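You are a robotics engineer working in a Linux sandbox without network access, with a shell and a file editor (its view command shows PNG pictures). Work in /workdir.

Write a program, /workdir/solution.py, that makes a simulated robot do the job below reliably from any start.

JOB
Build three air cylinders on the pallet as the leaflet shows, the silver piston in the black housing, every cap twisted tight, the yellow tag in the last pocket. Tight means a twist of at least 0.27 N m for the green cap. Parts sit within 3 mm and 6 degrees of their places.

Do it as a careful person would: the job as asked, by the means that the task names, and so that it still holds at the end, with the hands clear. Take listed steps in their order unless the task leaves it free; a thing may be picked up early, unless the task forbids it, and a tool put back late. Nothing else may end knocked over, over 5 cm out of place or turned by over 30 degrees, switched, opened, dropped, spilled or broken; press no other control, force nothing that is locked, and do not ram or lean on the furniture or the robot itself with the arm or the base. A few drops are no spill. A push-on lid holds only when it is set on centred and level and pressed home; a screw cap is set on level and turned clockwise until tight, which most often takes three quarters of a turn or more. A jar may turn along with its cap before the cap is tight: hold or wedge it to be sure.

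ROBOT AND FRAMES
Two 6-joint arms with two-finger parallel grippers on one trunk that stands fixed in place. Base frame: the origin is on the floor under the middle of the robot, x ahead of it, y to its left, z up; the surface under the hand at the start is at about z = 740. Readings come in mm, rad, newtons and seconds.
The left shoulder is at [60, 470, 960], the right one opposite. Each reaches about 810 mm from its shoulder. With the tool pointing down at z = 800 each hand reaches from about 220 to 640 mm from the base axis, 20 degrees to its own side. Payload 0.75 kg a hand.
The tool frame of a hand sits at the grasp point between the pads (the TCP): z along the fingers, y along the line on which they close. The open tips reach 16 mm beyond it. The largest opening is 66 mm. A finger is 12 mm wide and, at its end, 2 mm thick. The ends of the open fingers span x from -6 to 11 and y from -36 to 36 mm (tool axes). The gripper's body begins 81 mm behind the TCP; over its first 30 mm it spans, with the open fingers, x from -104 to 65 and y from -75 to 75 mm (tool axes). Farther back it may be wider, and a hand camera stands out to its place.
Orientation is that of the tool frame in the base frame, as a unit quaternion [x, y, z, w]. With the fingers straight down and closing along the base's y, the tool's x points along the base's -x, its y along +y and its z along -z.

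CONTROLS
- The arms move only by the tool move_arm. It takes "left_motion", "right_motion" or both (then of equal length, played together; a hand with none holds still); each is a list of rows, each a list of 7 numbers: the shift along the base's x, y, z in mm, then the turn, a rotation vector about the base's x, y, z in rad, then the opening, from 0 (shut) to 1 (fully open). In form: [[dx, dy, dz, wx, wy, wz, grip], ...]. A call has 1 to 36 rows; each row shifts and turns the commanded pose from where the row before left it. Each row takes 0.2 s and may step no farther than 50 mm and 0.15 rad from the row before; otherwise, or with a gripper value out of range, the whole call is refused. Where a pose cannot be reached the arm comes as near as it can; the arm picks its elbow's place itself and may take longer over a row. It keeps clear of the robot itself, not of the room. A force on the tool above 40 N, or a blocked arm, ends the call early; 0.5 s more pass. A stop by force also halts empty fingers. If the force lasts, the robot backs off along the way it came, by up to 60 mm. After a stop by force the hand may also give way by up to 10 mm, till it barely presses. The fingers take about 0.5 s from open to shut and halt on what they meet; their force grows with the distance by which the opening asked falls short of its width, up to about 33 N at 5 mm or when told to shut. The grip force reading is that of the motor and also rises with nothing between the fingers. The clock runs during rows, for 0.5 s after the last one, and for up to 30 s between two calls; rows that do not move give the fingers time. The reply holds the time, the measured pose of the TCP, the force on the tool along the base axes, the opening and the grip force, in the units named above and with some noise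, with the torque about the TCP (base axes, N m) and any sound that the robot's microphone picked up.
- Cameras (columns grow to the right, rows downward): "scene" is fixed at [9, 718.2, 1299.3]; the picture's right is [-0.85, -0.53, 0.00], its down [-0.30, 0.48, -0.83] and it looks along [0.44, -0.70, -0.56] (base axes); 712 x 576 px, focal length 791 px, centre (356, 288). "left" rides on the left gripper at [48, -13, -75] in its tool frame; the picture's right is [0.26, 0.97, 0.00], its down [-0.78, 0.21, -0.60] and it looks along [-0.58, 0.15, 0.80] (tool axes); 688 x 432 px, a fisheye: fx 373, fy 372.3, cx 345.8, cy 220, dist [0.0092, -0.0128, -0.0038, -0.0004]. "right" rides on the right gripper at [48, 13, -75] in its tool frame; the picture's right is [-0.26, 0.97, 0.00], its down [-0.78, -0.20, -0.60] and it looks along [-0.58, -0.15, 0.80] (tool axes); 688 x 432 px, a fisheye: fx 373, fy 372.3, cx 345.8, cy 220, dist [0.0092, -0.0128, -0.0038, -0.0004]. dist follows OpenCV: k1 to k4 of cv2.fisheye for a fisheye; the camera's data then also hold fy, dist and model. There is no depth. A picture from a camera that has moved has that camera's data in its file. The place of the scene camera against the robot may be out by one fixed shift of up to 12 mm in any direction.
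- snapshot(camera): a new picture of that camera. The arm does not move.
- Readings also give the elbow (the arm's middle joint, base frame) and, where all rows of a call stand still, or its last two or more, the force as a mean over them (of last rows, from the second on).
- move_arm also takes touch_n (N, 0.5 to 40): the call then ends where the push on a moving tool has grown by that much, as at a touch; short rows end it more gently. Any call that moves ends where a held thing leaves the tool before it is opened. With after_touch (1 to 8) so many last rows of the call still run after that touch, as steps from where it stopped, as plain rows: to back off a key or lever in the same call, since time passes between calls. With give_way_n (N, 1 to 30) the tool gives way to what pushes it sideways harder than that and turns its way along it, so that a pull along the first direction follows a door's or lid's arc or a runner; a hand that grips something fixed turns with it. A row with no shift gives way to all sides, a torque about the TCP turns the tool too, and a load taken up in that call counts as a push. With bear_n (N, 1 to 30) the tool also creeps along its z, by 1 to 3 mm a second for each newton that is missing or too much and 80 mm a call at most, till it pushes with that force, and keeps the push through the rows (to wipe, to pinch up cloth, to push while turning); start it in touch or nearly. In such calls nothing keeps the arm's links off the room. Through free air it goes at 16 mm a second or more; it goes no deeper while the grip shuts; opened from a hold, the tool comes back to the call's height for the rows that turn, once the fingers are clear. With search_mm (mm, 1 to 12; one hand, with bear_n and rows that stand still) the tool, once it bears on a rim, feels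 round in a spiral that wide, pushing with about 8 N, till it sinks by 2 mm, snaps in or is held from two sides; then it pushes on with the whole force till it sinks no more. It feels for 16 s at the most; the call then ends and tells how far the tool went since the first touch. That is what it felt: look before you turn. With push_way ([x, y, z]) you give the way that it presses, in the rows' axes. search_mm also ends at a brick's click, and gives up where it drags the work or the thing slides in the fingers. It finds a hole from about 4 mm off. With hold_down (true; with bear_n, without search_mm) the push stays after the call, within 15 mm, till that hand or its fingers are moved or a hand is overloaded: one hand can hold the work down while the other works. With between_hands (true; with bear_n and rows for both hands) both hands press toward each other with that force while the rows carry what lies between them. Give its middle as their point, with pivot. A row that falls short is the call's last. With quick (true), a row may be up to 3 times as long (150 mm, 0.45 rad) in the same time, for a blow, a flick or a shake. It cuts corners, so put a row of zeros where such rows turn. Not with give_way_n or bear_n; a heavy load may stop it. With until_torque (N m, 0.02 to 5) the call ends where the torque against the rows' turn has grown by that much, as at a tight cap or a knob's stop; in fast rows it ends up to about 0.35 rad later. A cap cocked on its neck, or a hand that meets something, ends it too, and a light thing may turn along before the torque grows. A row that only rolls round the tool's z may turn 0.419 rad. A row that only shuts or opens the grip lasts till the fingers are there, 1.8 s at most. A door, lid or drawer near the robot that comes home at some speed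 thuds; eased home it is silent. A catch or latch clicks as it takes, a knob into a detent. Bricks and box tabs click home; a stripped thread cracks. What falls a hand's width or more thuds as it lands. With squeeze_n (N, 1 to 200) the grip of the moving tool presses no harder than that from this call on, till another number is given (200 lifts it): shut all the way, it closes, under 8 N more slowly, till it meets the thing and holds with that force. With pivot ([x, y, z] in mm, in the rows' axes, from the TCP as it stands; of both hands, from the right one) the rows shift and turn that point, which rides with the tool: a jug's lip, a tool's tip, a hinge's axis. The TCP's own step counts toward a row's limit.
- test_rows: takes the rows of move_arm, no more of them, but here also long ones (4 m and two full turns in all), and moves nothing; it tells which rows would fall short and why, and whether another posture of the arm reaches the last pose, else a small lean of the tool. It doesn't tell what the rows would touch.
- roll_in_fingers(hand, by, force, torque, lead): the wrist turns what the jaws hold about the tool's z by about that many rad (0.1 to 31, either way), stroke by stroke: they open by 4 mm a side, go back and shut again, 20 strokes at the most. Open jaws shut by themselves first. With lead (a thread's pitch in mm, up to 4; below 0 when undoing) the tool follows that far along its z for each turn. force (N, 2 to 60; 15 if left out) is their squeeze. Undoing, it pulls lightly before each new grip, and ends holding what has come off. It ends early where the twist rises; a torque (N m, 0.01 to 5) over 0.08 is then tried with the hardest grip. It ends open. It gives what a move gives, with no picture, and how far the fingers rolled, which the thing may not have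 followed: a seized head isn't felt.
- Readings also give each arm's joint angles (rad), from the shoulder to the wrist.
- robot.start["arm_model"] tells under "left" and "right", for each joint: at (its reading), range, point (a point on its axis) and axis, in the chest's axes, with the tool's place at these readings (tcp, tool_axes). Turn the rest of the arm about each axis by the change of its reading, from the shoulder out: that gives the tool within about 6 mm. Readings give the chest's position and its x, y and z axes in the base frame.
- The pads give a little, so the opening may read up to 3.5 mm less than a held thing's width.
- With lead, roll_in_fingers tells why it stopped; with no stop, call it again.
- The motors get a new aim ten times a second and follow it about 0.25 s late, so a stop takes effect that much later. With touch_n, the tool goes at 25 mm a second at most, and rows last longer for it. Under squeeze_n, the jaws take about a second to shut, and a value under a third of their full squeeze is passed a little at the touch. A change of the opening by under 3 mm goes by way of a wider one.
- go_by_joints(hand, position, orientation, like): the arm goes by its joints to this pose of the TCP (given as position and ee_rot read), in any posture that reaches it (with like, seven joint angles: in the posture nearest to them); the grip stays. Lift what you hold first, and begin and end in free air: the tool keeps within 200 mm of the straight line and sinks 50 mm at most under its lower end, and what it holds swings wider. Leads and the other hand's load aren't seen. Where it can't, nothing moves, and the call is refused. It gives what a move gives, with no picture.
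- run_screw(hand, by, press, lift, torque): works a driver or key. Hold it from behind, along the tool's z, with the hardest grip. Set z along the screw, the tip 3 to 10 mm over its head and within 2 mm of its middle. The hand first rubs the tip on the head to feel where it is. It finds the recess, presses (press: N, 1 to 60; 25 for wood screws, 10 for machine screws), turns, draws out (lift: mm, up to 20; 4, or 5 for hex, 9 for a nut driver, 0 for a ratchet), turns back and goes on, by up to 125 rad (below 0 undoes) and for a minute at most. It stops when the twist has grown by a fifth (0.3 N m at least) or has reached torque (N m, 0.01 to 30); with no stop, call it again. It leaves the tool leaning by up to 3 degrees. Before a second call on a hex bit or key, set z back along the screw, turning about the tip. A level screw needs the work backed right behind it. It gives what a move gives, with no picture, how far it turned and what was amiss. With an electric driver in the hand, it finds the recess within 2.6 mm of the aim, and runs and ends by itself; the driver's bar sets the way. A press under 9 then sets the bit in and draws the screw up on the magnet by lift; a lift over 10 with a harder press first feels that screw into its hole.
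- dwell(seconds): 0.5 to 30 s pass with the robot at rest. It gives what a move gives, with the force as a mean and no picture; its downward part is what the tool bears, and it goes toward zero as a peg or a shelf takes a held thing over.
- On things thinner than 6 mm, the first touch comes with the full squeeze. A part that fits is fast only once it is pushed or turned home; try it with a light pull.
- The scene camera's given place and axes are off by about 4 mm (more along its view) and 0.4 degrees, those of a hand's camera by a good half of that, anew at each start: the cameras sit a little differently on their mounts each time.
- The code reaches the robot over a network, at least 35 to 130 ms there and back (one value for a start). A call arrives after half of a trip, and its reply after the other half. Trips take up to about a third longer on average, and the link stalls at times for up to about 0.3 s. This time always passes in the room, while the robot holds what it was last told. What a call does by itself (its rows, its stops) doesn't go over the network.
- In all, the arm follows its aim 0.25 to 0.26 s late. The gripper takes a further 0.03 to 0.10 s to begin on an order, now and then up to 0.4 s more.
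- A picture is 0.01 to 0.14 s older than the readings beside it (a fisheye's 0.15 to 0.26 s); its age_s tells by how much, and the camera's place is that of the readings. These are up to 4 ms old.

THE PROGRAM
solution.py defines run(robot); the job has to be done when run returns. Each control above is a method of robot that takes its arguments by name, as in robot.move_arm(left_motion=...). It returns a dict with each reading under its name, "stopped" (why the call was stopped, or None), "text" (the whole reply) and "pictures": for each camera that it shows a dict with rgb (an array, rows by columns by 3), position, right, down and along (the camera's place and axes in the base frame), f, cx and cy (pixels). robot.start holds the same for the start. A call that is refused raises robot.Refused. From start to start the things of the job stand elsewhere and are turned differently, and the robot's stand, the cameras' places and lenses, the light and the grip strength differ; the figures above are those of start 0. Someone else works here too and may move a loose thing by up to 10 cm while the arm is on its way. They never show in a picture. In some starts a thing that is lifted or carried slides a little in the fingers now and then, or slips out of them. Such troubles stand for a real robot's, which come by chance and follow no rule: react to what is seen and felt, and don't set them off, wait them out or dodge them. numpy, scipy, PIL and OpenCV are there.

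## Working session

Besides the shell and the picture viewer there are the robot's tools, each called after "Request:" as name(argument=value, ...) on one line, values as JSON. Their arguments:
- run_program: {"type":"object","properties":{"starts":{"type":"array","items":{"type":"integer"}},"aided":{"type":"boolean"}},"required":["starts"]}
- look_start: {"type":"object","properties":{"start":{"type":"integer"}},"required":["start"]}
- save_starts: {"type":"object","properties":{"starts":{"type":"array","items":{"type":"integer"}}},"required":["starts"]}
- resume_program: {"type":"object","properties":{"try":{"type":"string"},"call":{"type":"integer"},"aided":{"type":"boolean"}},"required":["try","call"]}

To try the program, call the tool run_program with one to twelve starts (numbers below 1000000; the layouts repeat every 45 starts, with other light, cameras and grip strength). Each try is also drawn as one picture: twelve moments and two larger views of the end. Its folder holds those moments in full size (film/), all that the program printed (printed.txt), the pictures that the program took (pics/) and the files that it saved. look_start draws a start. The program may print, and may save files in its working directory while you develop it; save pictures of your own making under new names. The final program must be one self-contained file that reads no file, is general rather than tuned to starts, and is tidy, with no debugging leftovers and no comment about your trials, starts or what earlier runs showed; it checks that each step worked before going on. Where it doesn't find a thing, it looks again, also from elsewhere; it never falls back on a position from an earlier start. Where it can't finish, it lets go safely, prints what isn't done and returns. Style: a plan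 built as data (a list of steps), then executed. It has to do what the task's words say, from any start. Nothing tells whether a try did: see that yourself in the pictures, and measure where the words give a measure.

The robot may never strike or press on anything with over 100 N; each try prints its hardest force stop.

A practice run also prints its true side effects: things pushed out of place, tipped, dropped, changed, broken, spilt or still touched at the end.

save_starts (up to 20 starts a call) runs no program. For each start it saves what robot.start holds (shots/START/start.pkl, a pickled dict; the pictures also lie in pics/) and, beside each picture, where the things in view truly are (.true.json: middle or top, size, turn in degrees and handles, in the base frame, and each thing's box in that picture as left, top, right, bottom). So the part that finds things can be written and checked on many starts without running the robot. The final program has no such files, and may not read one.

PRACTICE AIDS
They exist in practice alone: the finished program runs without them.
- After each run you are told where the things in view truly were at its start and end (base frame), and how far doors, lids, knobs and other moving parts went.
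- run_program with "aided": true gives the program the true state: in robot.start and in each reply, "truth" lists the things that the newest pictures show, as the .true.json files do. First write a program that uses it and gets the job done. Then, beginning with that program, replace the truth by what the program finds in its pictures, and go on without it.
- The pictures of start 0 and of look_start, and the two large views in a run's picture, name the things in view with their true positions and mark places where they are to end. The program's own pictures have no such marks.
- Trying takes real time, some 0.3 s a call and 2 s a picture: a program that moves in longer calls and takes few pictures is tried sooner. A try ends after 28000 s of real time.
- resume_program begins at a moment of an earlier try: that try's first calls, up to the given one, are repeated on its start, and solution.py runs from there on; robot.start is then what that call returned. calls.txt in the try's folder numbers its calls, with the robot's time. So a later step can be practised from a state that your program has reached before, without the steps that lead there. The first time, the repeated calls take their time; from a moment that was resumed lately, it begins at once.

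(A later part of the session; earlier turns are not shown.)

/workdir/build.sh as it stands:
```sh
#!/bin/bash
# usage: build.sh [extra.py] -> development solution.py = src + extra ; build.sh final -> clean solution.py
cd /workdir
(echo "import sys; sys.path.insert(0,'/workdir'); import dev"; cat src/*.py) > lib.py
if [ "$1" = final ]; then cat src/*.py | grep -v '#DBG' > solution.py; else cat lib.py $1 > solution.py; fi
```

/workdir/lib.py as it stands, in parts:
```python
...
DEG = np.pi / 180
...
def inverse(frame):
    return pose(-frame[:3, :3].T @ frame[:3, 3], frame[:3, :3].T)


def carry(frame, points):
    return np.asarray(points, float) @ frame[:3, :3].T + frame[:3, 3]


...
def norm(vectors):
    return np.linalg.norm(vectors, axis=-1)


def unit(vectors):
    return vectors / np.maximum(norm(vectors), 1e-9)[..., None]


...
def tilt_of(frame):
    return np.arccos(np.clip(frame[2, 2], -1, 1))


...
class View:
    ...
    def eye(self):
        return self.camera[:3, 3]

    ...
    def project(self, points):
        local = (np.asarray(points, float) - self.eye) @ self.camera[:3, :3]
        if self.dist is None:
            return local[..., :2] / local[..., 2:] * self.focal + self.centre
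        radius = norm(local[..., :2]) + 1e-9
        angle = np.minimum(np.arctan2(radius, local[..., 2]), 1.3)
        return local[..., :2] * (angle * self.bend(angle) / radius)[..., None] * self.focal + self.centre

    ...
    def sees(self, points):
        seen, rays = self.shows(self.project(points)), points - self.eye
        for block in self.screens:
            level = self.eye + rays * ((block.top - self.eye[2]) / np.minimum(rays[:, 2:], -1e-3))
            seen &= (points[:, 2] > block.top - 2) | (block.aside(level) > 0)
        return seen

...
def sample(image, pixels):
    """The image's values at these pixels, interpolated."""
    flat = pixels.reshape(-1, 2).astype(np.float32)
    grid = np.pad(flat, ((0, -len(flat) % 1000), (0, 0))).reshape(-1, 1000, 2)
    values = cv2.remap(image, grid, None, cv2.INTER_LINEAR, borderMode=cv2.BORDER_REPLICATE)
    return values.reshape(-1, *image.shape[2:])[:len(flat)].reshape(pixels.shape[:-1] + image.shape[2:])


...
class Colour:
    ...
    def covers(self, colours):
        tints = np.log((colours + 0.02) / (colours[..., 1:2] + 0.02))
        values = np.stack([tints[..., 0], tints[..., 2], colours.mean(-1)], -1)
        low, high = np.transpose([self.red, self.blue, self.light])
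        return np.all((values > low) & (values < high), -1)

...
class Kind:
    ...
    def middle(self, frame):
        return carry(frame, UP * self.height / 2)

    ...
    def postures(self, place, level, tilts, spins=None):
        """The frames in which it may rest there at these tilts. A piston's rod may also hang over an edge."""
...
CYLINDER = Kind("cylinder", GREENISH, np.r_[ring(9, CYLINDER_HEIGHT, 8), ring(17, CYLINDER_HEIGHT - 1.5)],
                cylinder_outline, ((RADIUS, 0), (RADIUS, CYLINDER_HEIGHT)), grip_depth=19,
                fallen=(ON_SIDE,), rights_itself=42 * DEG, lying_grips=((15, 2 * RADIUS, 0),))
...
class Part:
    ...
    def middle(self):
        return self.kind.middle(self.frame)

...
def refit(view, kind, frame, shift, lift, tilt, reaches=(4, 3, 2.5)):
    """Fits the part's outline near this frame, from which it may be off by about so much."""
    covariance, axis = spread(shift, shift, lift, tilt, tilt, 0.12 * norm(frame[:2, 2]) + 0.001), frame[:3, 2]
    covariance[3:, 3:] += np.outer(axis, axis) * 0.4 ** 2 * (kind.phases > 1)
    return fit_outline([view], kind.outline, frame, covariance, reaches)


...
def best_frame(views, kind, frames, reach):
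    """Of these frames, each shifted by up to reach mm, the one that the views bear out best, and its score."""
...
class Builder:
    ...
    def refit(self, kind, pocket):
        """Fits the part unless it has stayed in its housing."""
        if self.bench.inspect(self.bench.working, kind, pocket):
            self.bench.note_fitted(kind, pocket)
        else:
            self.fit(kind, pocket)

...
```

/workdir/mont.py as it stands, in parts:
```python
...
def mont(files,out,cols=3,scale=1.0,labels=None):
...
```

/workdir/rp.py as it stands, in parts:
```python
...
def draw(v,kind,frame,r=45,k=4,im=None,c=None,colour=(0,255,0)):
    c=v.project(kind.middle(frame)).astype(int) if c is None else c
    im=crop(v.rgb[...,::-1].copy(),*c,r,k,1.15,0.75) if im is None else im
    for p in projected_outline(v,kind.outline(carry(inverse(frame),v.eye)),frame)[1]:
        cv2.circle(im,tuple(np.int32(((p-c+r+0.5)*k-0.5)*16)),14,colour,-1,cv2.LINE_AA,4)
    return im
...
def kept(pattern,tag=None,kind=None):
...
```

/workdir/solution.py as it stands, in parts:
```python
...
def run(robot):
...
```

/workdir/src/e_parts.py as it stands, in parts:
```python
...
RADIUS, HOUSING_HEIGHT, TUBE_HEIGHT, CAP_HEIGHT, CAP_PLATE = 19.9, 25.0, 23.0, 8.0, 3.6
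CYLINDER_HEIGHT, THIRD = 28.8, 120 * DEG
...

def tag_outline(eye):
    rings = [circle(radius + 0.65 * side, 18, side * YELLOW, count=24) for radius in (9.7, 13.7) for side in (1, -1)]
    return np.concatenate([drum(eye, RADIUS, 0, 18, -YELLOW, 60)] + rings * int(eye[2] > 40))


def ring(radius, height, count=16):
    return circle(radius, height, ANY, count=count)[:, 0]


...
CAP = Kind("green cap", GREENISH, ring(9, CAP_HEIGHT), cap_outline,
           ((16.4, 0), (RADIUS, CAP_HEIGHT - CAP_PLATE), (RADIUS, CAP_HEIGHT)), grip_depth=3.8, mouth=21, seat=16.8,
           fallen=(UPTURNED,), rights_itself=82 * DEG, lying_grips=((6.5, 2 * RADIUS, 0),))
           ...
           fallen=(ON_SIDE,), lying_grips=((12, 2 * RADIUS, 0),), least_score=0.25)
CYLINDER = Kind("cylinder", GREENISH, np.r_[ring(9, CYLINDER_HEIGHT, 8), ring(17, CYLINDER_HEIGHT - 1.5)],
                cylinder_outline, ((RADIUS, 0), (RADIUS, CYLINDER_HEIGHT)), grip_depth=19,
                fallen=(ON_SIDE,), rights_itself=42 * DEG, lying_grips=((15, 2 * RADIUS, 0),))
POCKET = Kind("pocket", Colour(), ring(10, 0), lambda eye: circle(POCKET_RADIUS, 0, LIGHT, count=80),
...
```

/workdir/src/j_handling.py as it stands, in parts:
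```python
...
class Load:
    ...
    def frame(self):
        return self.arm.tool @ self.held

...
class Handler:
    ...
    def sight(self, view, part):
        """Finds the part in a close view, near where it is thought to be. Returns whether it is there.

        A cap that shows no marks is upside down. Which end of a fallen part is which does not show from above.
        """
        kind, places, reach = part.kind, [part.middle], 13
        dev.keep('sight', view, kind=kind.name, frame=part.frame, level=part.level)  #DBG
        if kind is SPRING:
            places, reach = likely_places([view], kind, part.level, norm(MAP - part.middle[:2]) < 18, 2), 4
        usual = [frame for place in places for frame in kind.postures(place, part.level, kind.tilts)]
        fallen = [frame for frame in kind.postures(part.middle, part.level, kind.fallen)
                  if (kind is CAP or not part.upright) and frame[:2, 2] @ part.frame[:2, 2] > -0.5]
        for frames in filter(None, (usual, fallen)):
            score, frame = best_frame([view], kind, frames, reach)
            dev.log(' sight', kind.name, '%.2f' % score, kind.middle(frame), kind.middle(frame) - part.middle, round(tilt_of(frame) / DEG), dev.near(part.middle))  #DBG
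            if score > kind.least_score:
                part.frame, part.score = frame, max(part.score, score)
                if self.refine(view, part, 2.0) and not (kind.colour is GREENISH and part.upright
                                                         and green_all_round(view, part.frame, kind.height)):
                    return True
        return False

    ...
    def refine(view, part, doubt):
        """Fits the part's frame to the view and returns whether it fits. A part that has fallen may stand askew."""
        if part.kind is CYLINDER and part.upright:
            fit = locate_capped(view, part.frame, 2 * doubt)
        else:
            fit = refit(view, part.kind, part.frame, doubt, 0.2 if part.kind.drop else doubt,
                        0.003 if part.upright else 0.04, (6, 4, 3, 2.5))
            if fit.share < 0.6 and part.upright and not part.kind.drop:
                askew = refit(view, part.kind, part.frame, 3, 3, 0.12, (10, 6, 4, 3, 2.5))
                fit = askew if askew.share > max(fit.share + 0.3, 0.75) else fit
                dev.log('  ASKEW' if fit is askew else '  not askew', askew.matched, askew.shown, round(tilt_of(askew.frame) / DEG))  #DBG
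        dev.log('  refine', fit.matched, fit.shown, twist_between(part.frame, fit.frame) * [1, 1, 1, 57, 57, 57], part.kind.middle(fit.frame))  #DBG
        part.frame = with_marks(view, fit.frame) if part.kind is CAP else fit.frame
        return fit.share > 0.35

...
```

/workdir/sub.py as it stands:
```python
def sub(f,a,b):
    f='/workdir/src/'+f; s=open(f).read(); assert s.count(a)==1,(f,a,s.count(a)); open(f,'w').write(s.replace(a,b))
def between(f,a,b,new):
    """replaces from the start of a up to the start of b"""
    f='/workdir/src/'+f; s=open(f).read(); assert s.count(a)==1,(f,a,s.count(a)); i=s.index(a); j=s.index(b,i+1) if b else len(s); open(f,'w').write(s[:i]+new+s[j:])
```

```bash
cd /workdir; sed -i 's/askew.share > max(fit.share + 0.3, 0.75)/askew.share > max(fit.share + 0.3, 0.65)/' src/j_handling.py; ./build.sh; cat > t26.py <<'EOF'
from rp import *
dev.log=lambda *a:None
ims=[]
for run in('044_start18','043_start34'):
  for v in kept(run,['sight'],['cylinder']):
    k=v.k; kind=CYLINDER
    if tilt_of(k['frame'])<1: continue
    mid=kind.middle(k['frame']); P=kind.postures(mid,k['level'],kind.fallen)
    s,fr=best_frame([v],kind,P,13)
    f=refit(v,kind,fr,2,2,0.04,(6,4,3,2.5))
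    skin=carry(f.frame,kind.skin); cov=kind.colour.covers(sample(v.colour,v.project(skin))).astype(int)
    print(run,v.n,'%.2f'%s,k['frame'][:2,2],fr[:2,2],f.matched,f.shown,cov,v.sees(skin).astype(int))
    ims.append(draw(v,kind,f.frame,r=80,k=3))
mont(ims,'v/a.png',cols=4)
EOF
python t26.py
```

```text
044_start18 604 0.23 [-0.5  -0.87] [-0.5  -0.87] 66 76 [0 0 0 0 0 0 0 0 0 0 0 0 0 0 1 1 1 1 1 1 0 0 0 0] [1 1 1 1 1 1 1 1 1 1 1 1 1 1 1 1 1 1 1 1 1 1 1 1]
044_start18 627 0.17 [-0.5  -0.87] [-0.5  -0.87] 66 76 [0 0 0 0 0 0 0 0 0 0 0 0 0 0 1 1 1 1 0 0 0 0 0 0] [1 1 1 1 1 1 1 1 1 1 1 1 1 1 1 1 1 1 1 1 1 1 1 1]
043_start34 634 0.53 [-0.5  -0.87] [-0.5  -0.87] 59 70 [1 1 1 1 1 1 1 1 0 0 0 0 1 1 1 1 1 1 1 1 1 0 0 0] [1 1 1 1 1 1 1 1 1 1 1 1 1 1 1 1 1 1 1 1 1 1 1 1]
043_start34 652 0.28 [-0.5   0.87] [-0.5   0.87] 70 76 [1 0 0 0 0 0 0 0 1 0 0 0 1 1 1 1 1 1 1 1 0 0 0 0] [1 1 1 1 1 1 1 1 1 1 1 1 1 1 1 1 1 1 1 1 1 1 1 1]
```

View /workdir/v/a.png

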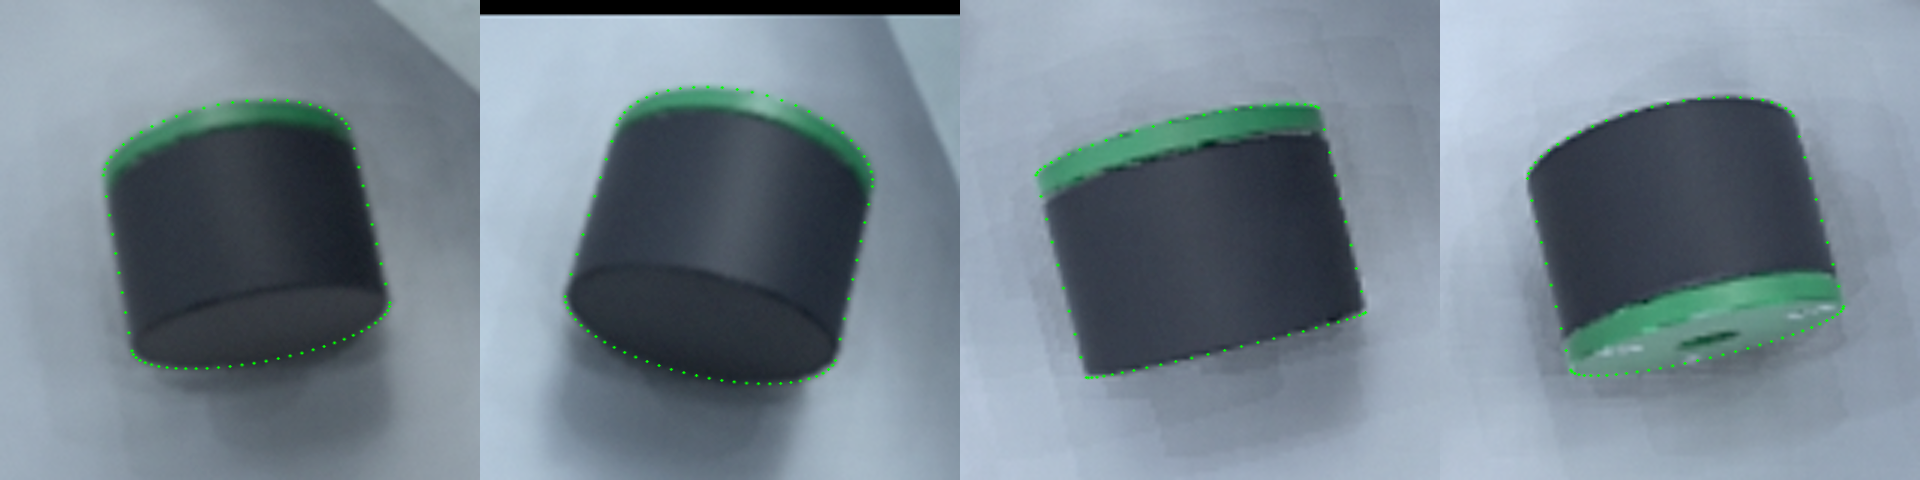

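```bash
cd /workdir; grep -n -A12 "^def crosses" src/*.py; grep -n "skin" src/*.py
```

```text
src/b_view.py:130:def crosses(eye, outline, radius, low, high):
src/b_view.py-131-    """Which of the outline's lines of sight run through this upright cylinder, before or behind their point."""
src/b_view.py-132-    rays = outline[:, 0] - eye
src/b_view.py-133-    ends = np.sort((np.array([low, high]) - eye[2]) / (rays[:, 2:] + 1e-9), 1)
src/b_view.py-134-    nearest = np.clip(-(rays[:, :2] @ eye[:2]) / (norm(rays[:, :2]) ** 2 + 1e-9), ends[:, 0], ends[:, 1])
src/b_view.py-135-    return norm(eye[:2] + nearest[:, None] * rays[:, :2]) < radius
src/b_view.py-136-
src/b_view.py-137-
src/b_view.py-138-def projected_outline(view, outline, frame):
src/b_view.py-139-    """Places, pixels, pixel normals and changes of colour of the outline's points that the view shows."""
src/b_view.py-140-    places = carry(frame, outline[:, 0])
src/b_view.py-141-    pixels = view.project(places)
src/b_view.py-142-    along = view.project(places + 0.1 * outline[:, 1] @ frame[:3, :3].T) - pixels
src/e_parts.py:86:    skin: np.ndarray  # points at which it shows that colour
src/e_parts.py:261:            skin = carry(frame, kind.skin)
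src/e_parts.py:262:            pixels = view.project(skin[view.sees(skin)]) + view.drift(frame[:3, 3], shifts)
```

```bash
cd /workdir; cat > e.py <<'EOF'
from sub import *
f='e_parts.py'
sub(f,"""def tag_outline(eye):""","""def cylinder_skin(eye):
    \"\"\"The cap's top, or the near side of its rim if it is seen from the side.\"\"\"
    if eye[2] > HOUSING_HEIGHT + 0.8 * norm(eye[:2]):
        return np.r_[ring(9, CYLINDER_HEIGHT, 8), ring(17, CYLINDER_HEIGHT - 1.5)]
    rim = ring(RADIUS, CYLINDER_HEIGHT - CAP_PLATE / 2, 40)
    return rim[unit(rim[:, :2]) @ unit(eye[:2]) > 0.5]


def tag_outline(eye):""")
sub(f,"""GREENISH, np.r_[ring(9, CYLINDER_HEIGHT, 8), ring(17, CYLINDER_HEIGHT - 1.5)],
                cylinder_outline, ((RADIUS, 0), (RADIUS, CYLINDER_HEIGHT)), grip_depth=19,
                fallen""","""GREENISH, cylinder_skin, cylinder_outline, ((RADIUS, 0), (RADIUS, CYLINDER_HEIGHT)),
                grip_depth=19, fallen""")
sub(f,"""    skin: np.ndarray  # points at which it shows that colour
""","""    skin: object  # the points at which it shows that colour, or what gives them for a place of the eye
""")
sub(f,"""            skin = carry(frame, kind.skin)
""","""            skin = carry(frame, kind.skin(carry(inverse(frame), view.eye)) if callable(kind.skin) else kind.skin)
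""")
f='j_handling.py'
sub(f,"if (kind is CAP or not part.upright) and frame[:2, 2] @ part.frame[:2, 2] > -0.5]","if (kind is CAP or not part.upright) and (kind is CYLINDER or frame[:2, 2] @ part.frame[:2, 2] > -0.5)]")
sub(f,"A cap that shows no marks is upside down. Which end of a fallen part is which does not show from above.","A cap that shows no marks is upside down. Which end of a fallen housing is which does not show from above.")
EOF
python e.py; ./build.sh; cat > t26.py <<'EOF'
from rp import *
dev.log=lambda *a:None
for run in('044_start18','043_start34'):
  for v in kept(run,['sight'],['cylinder']):
    k=v.k; kind=CYLINDER
    mid=kind.middle(k['frame']); P=kind.postures(mid,k['level'],kind.fallen)
    s,fr=best_frame([v],kind,P,13); s0,_=best_frame([v],kind,kind.postures(mid,k['level'],kind.tilts),13)
    s2,_=best_frame([v],kind,[p for p in P if p[:2,2]@fr[:2,2]<-0.5],13)
    print(run,v.n,'lying %.2f other end %.2f upright %.2f'%(s,s2,s0),round(tilt_of(k['frame'])/DEG),fr[:2,2])
EOF
python t26.py; cat > t27.py <<'EOF'
from rp import *
dev.theta=dev.near=lambda *a:''; dev.keep=lambda *a,**k:None
print(open('t12.py').read()[:1500])
EOF
python t27.py
```

```text
044_start18 266 lying 0.34 other end 0.25 upright 0.69 0 [0.97 0.26]
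044_start18 446 lying 0.26 other end 0.25 upright 0.71 0 [ 0.97 -0.26]
044_start18 580 lying 0.15 other end 0.01 upright 0.01 0 [-0.71 -0.71]
044_start18 604 lying 0.62 other end 0.01 upright 0.02 90 [-0.5  -0.87]
044_start18 627 lying 0.65 other end 0.01 upright 0.04 90 [-0.5  -0.87]
043_start34 300 lying 0.31 other end 0.24 upright 0.70 0 [0.97 0.26]
043_start34 446 lying 0.36 other end 0.24 upright 0.66 0 [0.97 0.26]
043_start34 610 lying 0.00 other end 0.00 upright 0.00 0 [1. 0.]
043_start34 634 lying 0.57 other end 0.01 upright 0.01 90 [-0.5  -0.87]
043_start34 652 lying 0.48 other end 0.02 upright 0.02 90 [-0.5   0.87]
from rp import *
import lib,sys,pickle,os
def surveyed(run):
    """the bench after the survey of this run, cached"""
    f='v/b_%s.pkl'%run
    if not os.path.exists(f):
        def work(self): lib.B=self; raise dev.End()
        Builder.work=work
        replay(run); b=lib.B.bench
        pickle.dump(dict(leaflet=b.leaflet,holders=[vars(h) for h in b.holders],cloth=[vars(h) for h in b.cloth],area=b.area,state=b.calibration.state,errors=[a.errors for a in b.arms],loose=[(p.kind.name,p.frame,p.level) for p in b.loose]),open(f,'wb'))
    d=pickle.load(open(f,'rb')); b=Builder(dev.Rec(None,(run,0),save=False)).bench
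    b.leaflet,b.area,b.calibration.state=d['leaflet'],d['area'],d['state']; b.holders=[Block(**h) for h in d['holders']]; b.cloth=[Block(**h) for h in d['cloth']]
    for a,e in zip(b.arms,d['errors']): a.errors=e
    b.loose=[Part(KIND[k],fr,l) for k,fr,l in d["loose"]]; b.note_area(); return b
if __name__=='__main__':
    b=surveyed('037_start19')
    from t6 import plot
    from t7 import why,hl
    b.loose=[q for q in b.loose if 'housing' not in q.kind.name and abs(q.middle[0]-325)>3]
    for k,ks in CYLINDERS.items(): b.filled[k]=list(ks[:1])
    p=[p for p in b.loose if p.kind is SILVER_PISTON][0]
    cv2.imwrite('v/a.png',cv2.resize(plot(b,p.middle),None,fx=2,fy=2))
    pl=Planner(b,p,'back right')
    print(pl.next_move().cost,[(s,round(o,1)) for s,_,o in pl.spots])
    for g in pl.lying_grasps(p.frame,p.level,LYING_LEANS,p.kind.lying_grips):
        if g.le
```

```bash
cd /workdir; ls runs/044_start18; cat build.sh
```

```text
calls.txt
film
film.png
kept.pkl
log.txt
pics
printed.txt
rec.pkl
solution.py
#!/bin/bash
# usage: build.sh [extra.py] -> development solution.py = src + extra ; build.sh final -> clean solution.py
cd /workdir
(echo "import sys; sys.path.insert(0,'/workdir'); import dev"; cat src/*.py) > lib.py
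if [ "$1" = final ]; then cat src/*.py | grep -v '#DBG' > solution.py; else cat lib.py $1 > solution.py; fi
```

```bash
cd /workdir; cat > t27.py <<'EOF'
import re,sys,dev,types
s=open('runs/044_start18/solution.py').read(); new=open('src/e_parts.py').read()
s=s.replace('def tag_outline(eye):',new[new.index('def cylinder_skin'):new.index('def tag_outline')]+'def tag_outline(eye):')
s=s.replace("np.r_[ring(9, CYLINDER_HEIGHT, 8), ring(17, CYLINDER_HEIGHT - 1.5)],\n","cylinder_skin,\n")
s=s.replace("skin = carry(frame, kind.skin)","skin = carry(frame, kind.skin(carry(inverse(frame), view.eye)) if callable(kind.skin) else kind.skin)")
m=types.ModuleType('old'); sys.modules['old']=m; exec(compile(s,'old','exec'),m.__dict__)
dev.log=lambda *a: print(*a) if a and a[0]=='loose' and dev.R.n>100 else None
dev.keep=lambda *a,**k:None
def start(robot): dev.R=dev.Rec(None,('044_start18',602),save=False); return dev.R
dev.start=start
try: m.run(None)
except dev.End: print('end',dev.R.n)
EOF
timeout 570 python t27.py | tail
```

```text
the cap is not to be seen; trying again
the cap is not to be seen; trying again
the cap is not to be seen; trying again
the cap is not to be seen; trying again
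the cap is not to be seen; trying again
tighten the cylinder (back right pocket): the cap is not to be seen
loose 
  cylinder [236.43 -79.96 759.9 ] tilt 90 0.63
tighten the cylinder (back right pocket): no cylinder could be taken where one had been seen
end 603
```

```bash
cd /workdir; cat src/a_geometry.py src/b_view.py | grep -v '#DBG'
```

```text
"""Builds three air cylinders and sets the data tag on the pallet, in the leaflet's order.

Lengths are in mm and angles in rad. A pose is a 4 x 4 matrix in the base frame.
"""
import collections
import copy
import functools
import itertools
from dataclasses import dataclass, replace

import cv2
import numpy as np
from scipy import ndimage
from scipy.spatial import ConvexHull
from scipy.spatial.transform import Rotation

# ---------------------------------------------------------------------------- geometry

DEG = np.pi / 180
UP = np.array([0.0, 0.0, 1.0])


def turn(vector):
    return Rotation.from_rotvec(np.array(vector, float)).as_matrix()


def turn_of(matrix):
    return Rotation.from_matrix(matrix).as_rotvec()


def rot_y(angle):
    c, s = np.cos(angle), np.sin(angle)
    return np.array([[c, 0, s], [0, 1, 0], [-s, 0, c]])


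def rot_z(angle):
    c, s = np.cos(angle), np.sin(angle)
    return np.array([[c, -s, 0], [s, c, 0], [0, 0, 1]])


def pose(position, axes=np.eye(3)):
    result = np.eye(4)
    result[:3, :3], result[:3, 3] = axes, position
    return result


def inverse(frame):
    return pose(-frame[:3, :3].T @ frame[:3, 3], frame[:3, :3].T)


def carry(frame, points):
    return np.asarray(points, float) @ frame[:3, :3].T + frame[:3, 3]


def nudged(frame, twist):
    """The frame shifted by twist[:3] and turned about its own origin by twist[3:]."""
    return pose(frame[:3, 3] + twist[:3], turn(twist[3:]) @ frame[:3, :3])


def shifted(frame, shift):
    return pose(frame[:3, 3] + shift, frame[:3, :3])


def spun(frame, centre, angle):
    """The frame turned about the vertical through centre."""
    return pose(centre + rot_z(angle) @ (frame[:3, 3] - centre), rot_z(angle) @ frame[:3, :3])


def twist_between(start, end):
    return np.r_[end[:3, 3] - start[:3, 3], turn_of(end[:3, :3] @ start[:3, :3].T)]


def stretch(start, end, step, swing=0.14):
    """Poses along the straight line from start to end, at most step mm and swing rad apart."""
    twist = twist_between(start, end)
    count = int(max(1, np.ceil(norm(twist[:3]) / step), np.ceil(norm(twist[3:]) / swing)))
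    return [nudged(start, twist * k / count) for k in range(1, count + 1)]


def norm(vectors):
    return np.linalg.norm(vectors, axis=-1)


def unit(vectors):
    return vectors / np.maximum(norm(vectors), 1e-9)[..., None]


def wrap(angle, period=2 * np.pi):
    return (angle + period / 2) % period - period / 2


def tilt_of(frame):
    return np.arccos(np.clip(frame[2, 2], -1, 1))


def yaw_of(frame):
    return np.arctan2(frame[1, 0], frame[0, 0])


def tool_axes(heading, lean):
    """Fingers down and closing level, their tips leaning forward along the heading."""
    return rot_z(heading) @ rot_y(-lean) @ np.diag([-1.0, 1.0, -1.0])


def heading_and_lean(tool):
    heading = np.arctan2(-tool[0, 1], tool[1, 1])
    return heading, np.arctan2(tool[:3, 2] @ rot_z(heading)[:, 0], -tool[2, 2])


class Setback(Exception):
    """A step did not work out and may be tried again."""


def persist(action, tries):
    """Calls the action with the number of the try till it works."""
    for attempt in range(tries):
        try:
            return action(attempt)
        except Setback as reason:
            if attempt == tries - 1:
                raise
            print(f"{reason}; trying again")


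# ---------------------------------------------------------------------------- pictures

class View:
    """A picture with the pose of its camera, and the pixels that the fingers leave free."""

    def __init__(self, picture):
        self.rgb = np.asarray(picture["rgb"])
        axes = np.array([picture["right"], picture["down"], picture["along"]], float).T
        self.camera = pose(picture["position"], Rotation.from_matrix(axes).as_matrix())
        self.focal = np.array([picture["f"], picture.get("fy", picture["f"])])
        self.centre = np.array([picture["cx"], picture["cy"]])
        self.dist = picture.get("dist")
        self.free = np.ones(self.rgb.shape[:2], bool)
        self.screens = []  # blocks that hide what is behind them
        smooth = cv2.GaussianBlur(self.rgb.astype(np.float32), (0, 0), 0.7)
        self.colour = smooth / np.percentile(smooth.mean(2), 75)

    @property
    def eye(self):
        return self.camera[:3, 3]

    def slopes(self):
        """The change of colour from column to column and from row to row, against the brightness there."""
        return [np.float32(np.gradient(self.colour, axis=axis) / (norm(self.colour) + 0.2)[..., None]) for axis in (1, 0)]

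    def bend(self, angle):
        return 1 + angle ** 2 * np.polyval(self.dist[::-1], angle ** 2)

    def project(self, points):
        local = (np.asarray(points, float) - self.eye) @ self.camera[:3, :3]
        if self.dist is None:
            return local[..., :2] / local[..., 2:] * self.focal + self.centre
        radius = norm(local[..., :2]) + 1e-9
        angle = np.minimum(np.arctan2(radius, local[..., 2]), 1.3)
        return local[..., :2] * (angle * self.bend(angle) / radius)[..., None] * self.focal + self.centre

    def rays(self, pixels):
        flat = (np.asarray(pixels, float) - self.centre) / self.focal
        depth = np.ones(flat.shape[:-1])
        if self.dist is not None:
            angle = radius = norm(flat) + 1e-9
            for _ in range(6):
                angle = radius / self.bend(angle)
            depth = radius / np.tan(angle)
        return unit(np.concatenate([flat, depth[..., None]], -1)) @ self.camera[:3, :3].T

    def on_level(self, pixels, height):
        rays = self.rays(pixels)
        return self.eye + rays * ((height - self.eye[2]) / np.minimum(rays[..., 2], -1e-3))[..., None]

    def shows(self, pixels, border=4):
        rows, columns = self.free.shape
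        u, v = np.clip(pixels[..., 0], 0, columns - 1), np.clip(pixels[..., 1], 0, rows - 1)
        inside = (u >= border) & (u < columns - border) & (v >= border) & (v < rows - border)
        return inside & self.free[v.astype(int), u.astype(int)]

    def sees(self, points):
        seen, rays = self.shows(self.project(points)), points - self.eye
        for block in self.screens:
            level = self.eye + rays * ((block.top - self.eye[2]) / np.minimum(rays[:, 2:], -1e-3))
            seen &= (points[:, 2] > block.top - 2) | (block.aside(level) > 0)
        return seen

    def hide(self, corners, margin=0):
        """Marks the pixels behind the convex body with these corners as hidden."""
        share = np.linspace(0, 1, 7)[:, None, None, None]
        points = (corners[:, None] * share + corners[None] * (1 - share)).reshape(-1, 3)
        hull = cv2.convexHull(np.round(self.project(points)).astype(np.int32))
        hidden = np.zeros(self.free.shape, np.uint8)
        cv2.fillConvexPoly(hidden, hull, 1)
        cv2.polylines(hidden, [hull], True, 1, 2 * margin + 1)
        self.free = self.free & (hidden == 0)

    def drift(self, point, shifts):
        """By how many pixels things near the point move with each of the shifts."""
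        return (self.project(point + shifts) - self.project(point))[:, None]

    def pixels_per_mm(self, point):
        return self.focal[0] / norm(point - self.eye)


def sample(image, pixels):
    """The image's values at these pixels, interpolated."""
    flat = pixels.reshape(-1, 2).astype(np.float32)
    grid = np.pad(flat, ((0, -len(flat) % 1000), (0, 0))).reshape(-1, 1000, 2)
    values = cv2.remap(image, grid, None, cv2.INTER_LINEAR, borderMode=cv2.BORDER_REPLICATE)
    return values.reshape(-1, *image.shape[2:])[:len(flat)].reshape(pixels.shape[:-1] + image.shape[2:])


# An outline is an array of edge points. Each has its place, its direction along the edge, a direction
# across the edge and the change of colour that way, which is zero where it may be any.

GRAIN, TINT_GRAIN = 0.035, 0.01  # the change of light, and of tint, from pixel to pixel on a plain surface
ANY, LIGHT = np.zeros(3), unit(np.ones(3))
RED, GREEN = unit(np.array([1, -0.5, -0.5])), unit(np.array([-0.5, 1, -0.5]))
YELLOW, BRONZE = unit(np.array([0.5, 0.5, -1])), unit(np.array([1, 0, -1.0]))


def circle(radius, height, change, centre=(0, 0), count=48):
    """A level circle, with this change of colour from its inside to its outside."""
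    angle = np.linspace(0, 2 * np.pi, count, endpoint=False)
    outward = np.stack([np.cos(angle), np.sin(angle), 0 * angle], 1)
    return np.stack([radius * outward + [*centre, height], np.cross(UP, outward), outward,
                     np.tile(change, (count, 1))], 1)


def line(start, end, across, change, count):
    start, end = np.array(start, float), np.array(end, float)
    places = start + np.linspace(0.1, 0.9, count)[:, None] * (end - start)
    return np.stack([places, *(np.tile(row, (count, 1)) for row in (unit(end - start), across, change))], 1)


def drum(eye, radius, low, high, change, count=48):
    """The silhouette of an upright cylinder as it is seen from the eye."""
    pieces = []
    for height, way in ((low, -1), (high, 1)):
        rim = circle(radius, height, change, count=count)
        wall_shows = rim[:, 2] @ eye > radius
        rim[:, 2, 2] = way
        pieces.append(rim[wall_shows != (way * (eye[2] - height) > 0)])
    if norm(eye[:2]) > 1.5 * radius:
        for side in (1, -1):
            outward = rot_z(np.arctan2(eye[1], eye[0]) + side * np.arccos(radius / norm(eye[:2])))[:, 0]
            pieces.append(line(radius * outward + low * UP, radius * outward + high * UP, outward, change,
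                               int(1 + (high - low) * count / radius / 12)))
    return np.concatenate(pieces)


def crosses(eye, outline, radius, low, high):
    """Which of the outline's lines of sight run through this upright cylinder, before or behind their point."""
    rays = outline[:, 0] - eye
    ends = np.sort((np.array([low, high]) - eye[2]) / (rays[:, 2:] + 1e-9), 1)
    nearest = np.clip(-(rays[:, :2] @ eye[:2]) / (norm(rays[:, :2]) ** 2 + 1e-9), ends[:, 0], ends[:, 1])
    return norm(eye[:2] + nearest[:, None] * rays[:, :2]) < radius


def projected_outline(view, outline, frame):
    """Places, pixels, pixel normals and changes of colour of the outline's points that the view shows."""
    places = carry(frame, outline[:, 0])
    pixels = view.project(places)
    along = view.project(places + 0.1 * outline[:, 1] @ frame[:3, :3].T) - pixels
    across = view.project(places + 0.1 * outline[:, 2] @ frame[:3, :3].T) - pixels
    normals = unit(along[:, ::-1] * [1, -1])
    normals *= np.sign(np.sum(normals * across, 1))[:, None]
    shown = view.sees(places)
    return places[shown], pixels[shown], normals[shown], outline[shown, 3]


def edge_strength(slope, changes):
    return np.where(changes.any(-1), np.sum(slope * changes, -1), norm(slope))


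def nearest_edges(view, pixels, normals, changes, reach):
    """Offset along each normal, and contrast, of the best edge within reach pixels."""
    steps = np.arange(-np.ceil(reach) - 1, np.ceil(reach) + 1.1, 0.5)
    lanes = pixels[:, None] + normals[:, None] * steps[:, None]
    aside = normals[:, None, ::-1] * [1, -1]
    profile = sum(sample(view.colour, lanes + k * aside) for k in (-1, 0, 1)) / 3
    slope = edge_strength(profile[:, 2:] - profile[:, :-2], changes[:, None])
    before, at, after, steps = slope[:, :-2], slope[:, 1:-1], slope[:, 2:], steps[2:-2]
    peaks = np.where((at >= before) & (at >= after), at, 0) / (norm(profile[:, 2:-2]) + 0.2)
    peaks *= view.shows(lanes[:, 2:-2], 1)
    best = np.argmax(np.sqrt(np.maximum(peaks, 0)) * (1 - 0.4 * (steps / reach) ** 2), 1)
    before, at, after, contrast = (a[np.arange(len(best)), best] for a in (before, at, after, peaks))
    return steps[best] + 0.25 * (before - after) / np.minimum(before - 2 * at + after, -1e-6), contrast


@dataclass
class Fit:
    frame: np.ndarray
    covariance: np.ndarray
    matched: int = 0
    shown: int = 0

    @property
    def share(self):
        return self.matched / max(self.shown, 1)


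def spread(*deviations):
    return np.diag(np.square(deviations, dtype=float))


def fit_outline(views, outline_at, expected, covariance, reaches, start=None, faint=0.015, noise=0.8):
    """The pose near the expected one at which the outline lies on the edges of the views.

    outline_at gives the outline as it is seen from a point of the thing's own frame.
    """
    fit = Fit(expected if start is None else start, covariance)
    prior = np.linalg.inv(covariance)
    for reach in reaches:
        slopes, misses, shown = [np.zeros((0, 6))], [np.zeros(0)], 0
        for view in views:
            outline = outline_at(carry(inverse(fit.frame), view.eye))
            places, pixels, normals, changes = projected_outline(view, outline, fit.frame)
            if len(places):
                offset, strength = nearest_edges(view, pixels, normals, changes, reach)
                slope = np.stack([np.sum((view.project(places + 0.01 * axis) - pixels) * normals, 1)
                                  for axis in np.eye(3)], 1) / 0.01
                slopes.append(np.c_[slope, np.cross(places - fit.frame[:3, 3], slope)][strength > faint])
                misses.append(offset[strength > faint])
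                shown += len(places)
        slopes, misses = np.concatenate(slopes), np.concatenate(misses)
        step, so_far = np.zeros(6), twist_between(expected, fit.frame)
        for width in np.array([3, 2, 1.4, 1, 1]) * max(0.5, reach / 6):
            weights = 1 / (1 + ((misses - slopes @ step) / width) ** 2) ** 2 / (noise * max(1, reach / 3)) ** 2
            information = (slopes.T * weights) @ slopes + prior
            step = np.linalg.solve(information, (slopes.T * weights) @ misses - prior @ so_far)
        matched = int(np.sum(abs(misses - slopes @ step) < 0.8))
        fit = Fit(nudged(fit.frame, step), np.linalg.inv(information), matched, shown)
    return fit


def outline_scores(view, outline_at, frame, shifts):
    """For each shift of the frame, how well the view's edges run along the outline (1 at best, 0 by chance).

    Edges that all run one way count for little. Also gives the share of the outline that the view shows.
    """
    outline = outline_at(carry(inverse(frame), view.eye))
    _, pixels, normals, changes = projected_outline(view, outline, frame)
    if not len(pixels):
        return np.zeros(len(shifts)), 0.0
    pixels = np.float32(pixels) + np.float32(view.drift(frame[:3, 3], shifts))
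    known, (u, v) = changes.any(1), np.float32(normals.T)
    changes = np.float32(np.where(known[:, None], changes, LIGHT))
    by_u, by_v = (np.einsum("spc,pc->sp", sample(image, pixels), changes) for image in view.slopes)
    across, along = by_u * u + by_v * v, by_u * v - by_v * u
    grain = np.float32(np.maximum(GRAIN * abs(changes @ LIGHT), TINT_GRAIN))
    scores = np.where(known, across * abs(across), across ** 2 - along ** 2) / (across ** 2 + along ** 2 + grain ** 2)
    uu, vv, uv = (scores @ weights / len(u) for weights in (u * u, v * v, u * v))
    return 2 * np.sqrt(np.maximum(uu * vv - uv ** 2, 0)) * (uu + vv > 0), len(u) / len(outline)


@dataclass(frozen=True)
class Colour:
    """Ranges of the logs of red and of blue over green, and of the brightness against the table's."""
    red: tuple = (-9, 9)
    blue: tuple = (-9, 9)
    light: tuple = (0, 9)

    def covers(self, colours):
        tints = np.log((colours + 0.02) / (colours[..., 1:2] + 0.02))
        values = np.stack([tints[..., 0], tints[..., 2], colours.mean(-1)], -1)
        low, high = np.transpose([self.red, self.blue, self.light])
        return np.all((values > low) & (values < high), -1)
```

```bash
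cd /workdir; grep -v '#DBG' src/d_pallet.py; cat src/*.py | grep -v '#DBG' > /tmp/final.py; python - <<'EOF'
import ast,re,collections
s=open('/tmp/final.py').read(); t=ast.parse(s)
words=collections.Counter(re.findall(r'[A-Za-z_]\w*',re.sub(r'""".*?"""|#[^\n]*','',s,flags=re.S)))
defs=set()
for n in ast.walk(t):
    if isinstance(n,(ast.FunctionDef,ast.ClassDef)): defs.add(n.name)
    if isinstance(n,ast.Name) and isinstance(n.ctx,ast.Store): defs.add(n.id)
    if isinstance(n,ast.Attribute) and isinstance(n.ctx,ast.Store): defs.add(n.attr)
    if isinstance(n,(ast.Import,ast.ImportFrom)): defs|={a.asname or a.name for a in n.names}
print('once:',[d for d in defs if words[d]<2])
for f in ast.walk(t):
    if isinstance(f,ast.FunctionDef):
        st={n.id for n in ast.walk(f) if isinstance(n,ast.Name) and isinstance(n.ctx,ast.Store)}|{a.arg for a in f.args.args}
        ld={n.id for n in ast.walk(f) if isinstance(n,ast.Name) and isinstance(n.ctx,ast.Load)}
        if st-ld-{'_','self'}: print(f.name,st-ld-{'_','self'})
L=s.split('\n'); print(len(L),[(i+1,len(l)) for i,l in enumerate(L) if len(l)>120])
EOF
```

```text
# ---------------------------------------------------------------------------- the pallet

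TABLE, PALLET_TOP, POCKET_DEPTH = 740.0, 775.0, 4.0
POCKET_RADIUS, POCKET_X, POCKET_Y = 20.68, 59.42, 35.03
LABEL_Y, LABEL_HALF = -47.95, (25.1, 6.6)

# The leaflet's pockets, as seen from the pallet's label.
POCKETS = {"back left": (-POCKET_X, POCKET_Y), "back right": (POCKET_X, POCKET_Y),
           "front right": (POCKET_X, -POCKET_Y), "front left": (-POCKET_X, -POCKET_Y)}


def pallet_outline(pockets, label=True):
    x, y = LABEL_HALF
    edges = [circle(POCKET_RADIUS, 0, LIGHT, POCKETS[name], 40) for name in pockets]
    for side in (1, -1) if label else ():
        edges.append(line([-x, LABEL_Y + side * y, 0.7], [x, LABEL_Y + side * y, 0.7], [0, -side, 0], LIGHT, 14))
        edges.append(line([side * x, LABEL_Y - y, 0.7], [side * x, LABEL_Y + y, 0.7], [-side, 0, 0], LIGHT, 5))
    return np.concatenate(edges)


class Calibration:
    """A Kalman filter that learns both arms' errors and the pallet's pose from views of the pallet.

    An arm has lasting errors in its joints and seat, and passing ones that change with its posture.
    """

    LASTING = np.r_[np.array([1.0, 0.6, 0.6, 2.5, 1.0, 4.0]) * DEG, 2.0, 2.0, 3.0, [0.3 * DEG] * 3]
    PASSING = np.array([0.05, 0.06, 0.09, 0.15, 0.15, 0.15]) * DEG
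    ONE_VIEW = spread(0.15, 0.15, 0.15, 0.001, 0.001, 0.001)

    def __init__(self, arms):
        self.arms = arms
        self.slots = {arm.name: 3 + 18 * k + np.arange(18) for k, arm in enumerate(arms)}
        self.joints = {arm.name: arm.joints for arm in arms}
        self.state = np.zeros(39)
        self.covariance = spread(1, 1, 1, *self.LASTING, *self.PASSING, *self.LASTING, *self.PASSING)

    @property
    def pallet(self):
        return pose([*self.state[:2], PALLET_TOP], rot_z(self.state[2]))

    def set_pallet(self, frame, shift, swing):
        self.state[:3] = frame[0, 3], frame[1, 3], yaw_of(frame)
        self.covariance[:3], self.covariance[:, :3] = 0, 0
        self.loosen_pallet(shift, swing)

    def loosen_pallet(self, shift, swing):
        self.covariance[:3, :3] += spread(shift, shift, swing)

    def errors(self, arm, state):
        own = state[self.slots[arm.name]]
        return np.r_[own[:6] + own[12:], own[6:12]]

    def follow(self, view):
        """Lets the passing errors fade by how far the joints have gone since the arm's last view."""
        arm = view.arm
        slots = self.slots[arm.name][12:]
        kept = np.ones(39)
        kept[slots] = np.exp(-abs(view.joints - self.joints[arm.name]) / 0.6)
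        self.joints[arm.name] = view.joints
        self.state *= kept
        self.covariance *= np.outer(kept, kept)
        self.covariance[slots, slots] += self.PASSING ** 2 * (1 - kept[slots] ** 2)
        arm.errors = self.errors(arm, self.state)
        arm.place(view)

    def forget_passing(self, views):
        """Places these views anew by the lasting errors alone."""
        for arm in self.arms:
            slots = self.slots[arm.name][12:]
            self.state[slots], self.covariance[slots], self.covariance[:, slots] = 0, 0, 0
            self.covariance[slots, slots] = self.PASSING ** 2
            arm.errors = self.errors(arm, self.state)
        for view in views:
            view.arm.place(view)

    def seen_pallet(self, view, state):
        """Where the pallet would show in the view if this state were the true one."""
        truly = view.arm.correction(view.joints, self.errors(view.arm, state))
        return view.arm.correction(view.joints) @ inverse(truly) @ pose([*state[:2], PALLET_TOP], rot_z(state[2]))

    def doubt(self, view):
        """How the pallet's pose in the view depends on the state, and how uncertain it is."""
        slopes = np.stack([twist_between(self.pallet, self.seen_pallet(view, self.state + 1e-5 * axis)) / 1e-5
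                           for axis in np.eye(39)], 1)
        lever = np.eye(6)
        lever[:3, 3:] = np.cross(np.eye(3), self.pallet[:3, 3] - view.read[:3, 3]).T
        return slopes, slopes @ self.covariance @ slopes.T + lever @ self.ONE_VIEW @ lever.T

    def learn(self, view, outline, start=None, least=30):
        """Fits the pallet in the view and takes the result in. Returns the fit, or None if it is poor."""
        slopes, doubt = self.doubt(view)
        blur = np.sqrt(np.trace(doubt[:3, :3])) * view.pixels_per_mm(self.pallet[:3, 3])
        reaches = [reach for reach in (14, 9, 6) if reach < 4 * blur and (start is None or reach < 10)] + [4, 3, 2.5]
        fit = fit_outline([view], lambda eye: outline, self.pallet, doubt, reaches, start=start)
        if fit.matched < least or fit.share < 0.5:
            return None
        gain = self.covariance @ slopes.T @ np.linalg.inv(doubt)
        state = self.state
        for _ in range(3):
            state = self.state + gain @ (twist_between(self.seen_pallet(view, state), fit.frame)
                                         + slopes @ (state - self.state))
        self.state = state
        self.covariance -= gain @ (doubt - fit.covariance) @ gain.T
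        for arm in self.arms:
            arm.errors = self.errors(arm, self.state)
        view.arm.place(view)
        return fit

    def follow_pallet(self, expected, seen):
        """Shifts and turns the pallet toward a pocket that is seen off its place. The arms' errors stay as they are."""
        miss, lever = (seen - expected)[:2], expected[:2] - self.state[:2]
        if norm(miss) > 2.5:
            self.loosen_pallet(norm(miss) / 2, norm(miss) / 150)
        slopes = np.c_[np.eye(2), [-lever[1], lever[0]]]
        own, noise = self.covariance[:3, :3], spread(1.5, 1.5)
        gain = own @ slopes.T @ np.linalg.inv(slopes @ own @ slopes.T + noise)
        kept = np.eye(39)
        kept[:3, :3] -= gain @ slopes
        self.state[:3] += gain @ miss
        self.covariance = kept @ self.covariance @ kept.T
        self.covariance[:3, :3] += gain @ noise @ gain.T


# The table as a map, with a cell every 1.5 mm.
CELL, MAP_CORNER = 1.5, np.array([150.0, -420.0])
MAP = MAP_CORNER + CELL * np.stack(np.meshgrid(np.arange(380), np.arange(620), indexing="ij"), -1)


def mapped(view, image, height):
    """The view's image laid on the map at this height, and the cells that it shows from near enough."""
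    places = np.dstack([MAP, np.zeros(MAP.shape[:2]) + height])
    pixels = view.project(places)
    return sample(image, pixels), view.shows(pixels) & (norm(places - view.eye) < 2 * (view.eye[2] - height) + 40)


def pocket_map(view):
    """For each cell, from 0 to 1: how much it looks like the middle of a pocket, a ring round a plain floor."""
    grey, shown = mapped(view, np.log(view.colour.mean(2) + 0.05), PALLET_TOP)
    slope = np.dstack(np.gradient(grey)) * shown[..., None]
    around = CELL * np.stack(np.mgrid[-16:17, -16:17], -1)
    ring, floor = np.exp(-(norm(around) - POCKET_RADIUS) ** 2), 1.0 * (norm(around) < 14)
    rough = cv2.filter2D(norm(slope), -1, floor / floor.sum())
    slope /= (norm(slope) + 0.02)[..., None]
    rim = sum(cv2.filter2D(slope[..., k], -1, unit(around)[..., k] * ring / ring.sum()) for k in (0, 1))
    return np.clip(rim / 0.3 - 1, 0, 1) * np.clip(2 - rough / 0.02, 0, 1)


def spot_pallet(views, blur, expected=None):
    """How many pockets fit the views at best, and the pallet's pose for that, up to half a turn."""
    pockets = 0
    for view in views:
        away = CELL * np.minimum(cv2.distanceTransform(np.uint8(pocket_map(view) < 0.3), cv2.DIST_L2, 5), 50)
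        pockets = pockets + np.exp(-(away / blur) ** 2)
    pockets = np.sqrt(pockets)
    yaws, scales, near = np.arange(0, 180, 3) * DEG, [1.0], True
    if expected is not None:
        yaws, scales = yaw_of(expected) + np.arange(-14, 15, 2) * DEG, np.arange(0.91, 1.1, 0.03)
        near = norm(MAP - expected[:2, 3]) < 50
    best = 0.0, None
    for yaw, scale in itertools.product(yaws, scales):
        steps = np.round(np.array(list(POCKETS.values())) @ rot_z(yaw)[:2, :2].T * scale / CELL).astype(int)
        score = near * sum(np.roll(pockets, -step, (0, 1)) for step in steps)
        if score.max() > best[0]:
            seen = np.r_[MAP[score == score.max()][0], PALLET_TOP]
            best = score.max(), pose(views[0].eye + (seen - views[0].eye) / scale, rot_z(yaw))
    return best


def print_on_label(views, pallet):
    """How strongly the views are patterned where this pose puts the pallet's label."""
    patch = np.mgrid[-22:22.1, LABEL_Y - 5:LABEL_Y + 5.1, 0.7:1].reshape(3, -1).T
    contrasts = []
    for view in views:
        pixels = view.project(carry(pallet, patch))
        if view.shows(pixels).mean() > 0.7:
            grey = sample(view.colour, pixels[view.shows(pixels)]).mean(1)
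            contrasts.append(grey.std() / grey.mean())
    return np.median(contrasts) if contrasts else 0.1
once: ['force', '__str__', 'on_level', 'spun', 'lined', 'run']
locate_capped {'score'}
see_pocket {'score'}
sits {'seen', 'score'}
push_in {'lined'}
2385 [(149, 122), (611, 121), (1054, 121), (1076, 121), (1137, 122), (1180, 123), (1231, 131), (1253, 125), (1254, 124), (1268, 123), (1359, 137), (1392, 124), (1401, 121), (1412, 121), (1424, 122), (1467, 124), (1536, 126), (1564, 124), (1591, 125), (1710, 124), (1730, 122), (1811, 122), (1825, 127), (1911, 121), (2039, 127), (2068, 121), (2146, 122), (2303, 122)]
```

```bash
cd /workdir; grep -n "rays(\|\.rgb\|\.covariance" src/*.py | grep -v "DBG\|d_pallet" | cut -c1-140; for f in src/*.py; do grep -nv '#DBG' $f | awk -v f=$f '{l=$0; sub(/^[0-9]+:/,"",l); if (length(l)>120) print f":"$0}'; done
```

```text
src/b_view.py:7:        self.rgb = np.asarray(picture["rgb"])
src/b_view.py:13:        self.free = np.ones(self.rgb.shape[:2], bool)
src/b_view.py:15:        smooth = cv2.GaussianBlur(self.rgb.astype(np.float32), (0, 0), 0.7)
src/b_view.py:38:    def rays(self, pixels):
src/b_view.py:49:        rays = self.rays(pixels)
src/b_view.py:25:        return [np.float32(np.gradient(self.colour, axis=axis) / (norm(self.colour) + 0.2)[..., None]) for axis in (1, 0)]
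src/c_arm.py:240:                [self.raised(shifted(self.forward(joints), [-back, 0, 0]), height) for joints, back in zip(swing, bows)],
src/e_parts.py:232:    level = np.stack([np.cos(angles), np.sin(angles), -(frame[0, 2] * np.cos(angles) + frame[1, 2] * np.sin(angles))], 1)
src/e_parts.py:254:    pixels = view.project(carry(frame, np.concatenate([ring(radius, TUBE_HEIGHT, 60) for radius in (11.5, 12.5, 13.5)])))
src/f_room.py:22:              box_corners((30, 65), (-24 * side, -2 * side), (-96, -73)), box_corners((-35, 35), (-35, 35), (-230, -140))]
src/g_survey.py:12:    """The frame of the leaflet's board, x across it and y up it: the plane on which its print looks alike in all views."""
src/g_survey.py:63:    return [Block(place, TABLE + min(80, 40 + depth), 22) for place, depth in zip(MAP[::20, ::20][inward > 0], inward[inward > 0])]
src/h_bench.py:4:SURVEY = {"left": [(250, 280, -15, -10), (380, 280, -5, -10), (500, 220, -45, -5), (400, 100, -10, -10), (250, 110, 5, -10)],
src/h_bench.py:5:          "right": [(250, 210, -15, -10), (380, 210, -5, -10), (500, 150, -45, -5), (400, 40, -10, -10), (250, 50, 5, -10)]}
src/h_bench.py:19:        self.ledges = {pocket: (0.0, 0.0) for pocket in POCKETS}  # how clearly they were seen, and their yaw on the pallet
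src/h_bench.py:110:            if self.leaflet is None or all(self.clearance(arm, arm.forward(joints), 66, np.array([TRUNK.row])) > 4 for joints in across):
src/h_bench.py:143:        fit = self.calibration.learn(bare, pallet_outline([name for name in POCKETS if not self.filled[name]]), least=least)
src/h_bench.py:153:        score, fit = locate(view, kind, pose(self.pocket(pocket) + kind.seat * UP), 4 if seen and kind is POCKET else 12,
src/h_bench.py:165:        """Whether the view shows the part in its place; a cap may still stand proud. Also notes the housing's ledges."""
src/h_bench.py:177:            coloured = kind.colour.covers(sample(view.colour, crown + view.drift(fit.frame[:3, 3], shifts))).mean(1).max()
src/h_bench.py:222:            return probe.shows(probe.project(points), 25).mean() * (probe.eye - centre)[2] / norm(probe.eye - centre) ** 1.5
src/h_bench.py:293:        points += [carry(pose([*holder.centre, TABLE], rot_z(holder.yaw)), box_corners(*np.outer([*holder.half, 0], [-1, 1])))
src/h_bench.py:321:        """The heights on which a part near this place may rest. What was taken for a cylinder may be a cap on a housing."""
src/h_bench.py:348:                           and norm(spot - view.eye) < 2 * (view.eye - spot)[2]), key=lambda view: norm(spot - view.eye))[:4]
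src/i_planner.py:107:    return sorted((grasp for grasp in grasps if grasp.least < np.inf and grasp.cost < np.inf), key=lambda grasp: grasp.cost)
src/i_planner.py:127:        """The grasps on the part as it lies or stands upside down, with the tips on what it rests on or well round it."""
src/i_planner.py:208:        return abs(kind.off_upright(tool_axes(0, lean) @ pick.tool[:3, :3].T @ frame[:3, :3]) - goal) / kind.rights_itself
src/i_planner.py:222:            shorts = [(pick, self.short_of_righted(lean, pick, self.part.frame)) for pick in picks if pick.width == kind.width]
src/j_handling.py:81:                  if (kind is CAP or not part.upright) and (kind is CYLINDER or frame[:2, 2] @ part.frame[:2, 2] > -0.5)]
src/j_handling.py:220:        """Shuts the fingers loosely about the housing's axis, so that a part which has stuck there is centred and falls in."""
src/j_handling.py:252:            arm.move(shifted(arm.tool, -UP * np.clip(lowest_tip(arm.tool) - rim - 2.5, 0, 9 - depth)), step=2.5, trust=0)
src/k_twist.py:77:        """Lets go of the cylinder that the helper holds, and pinches it by these axes at a point that goes by its cap."""
src/l_job.py:65:        """Puts the held part into its place, and looks whether it sits there. One that should fall in is helped along."""
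```

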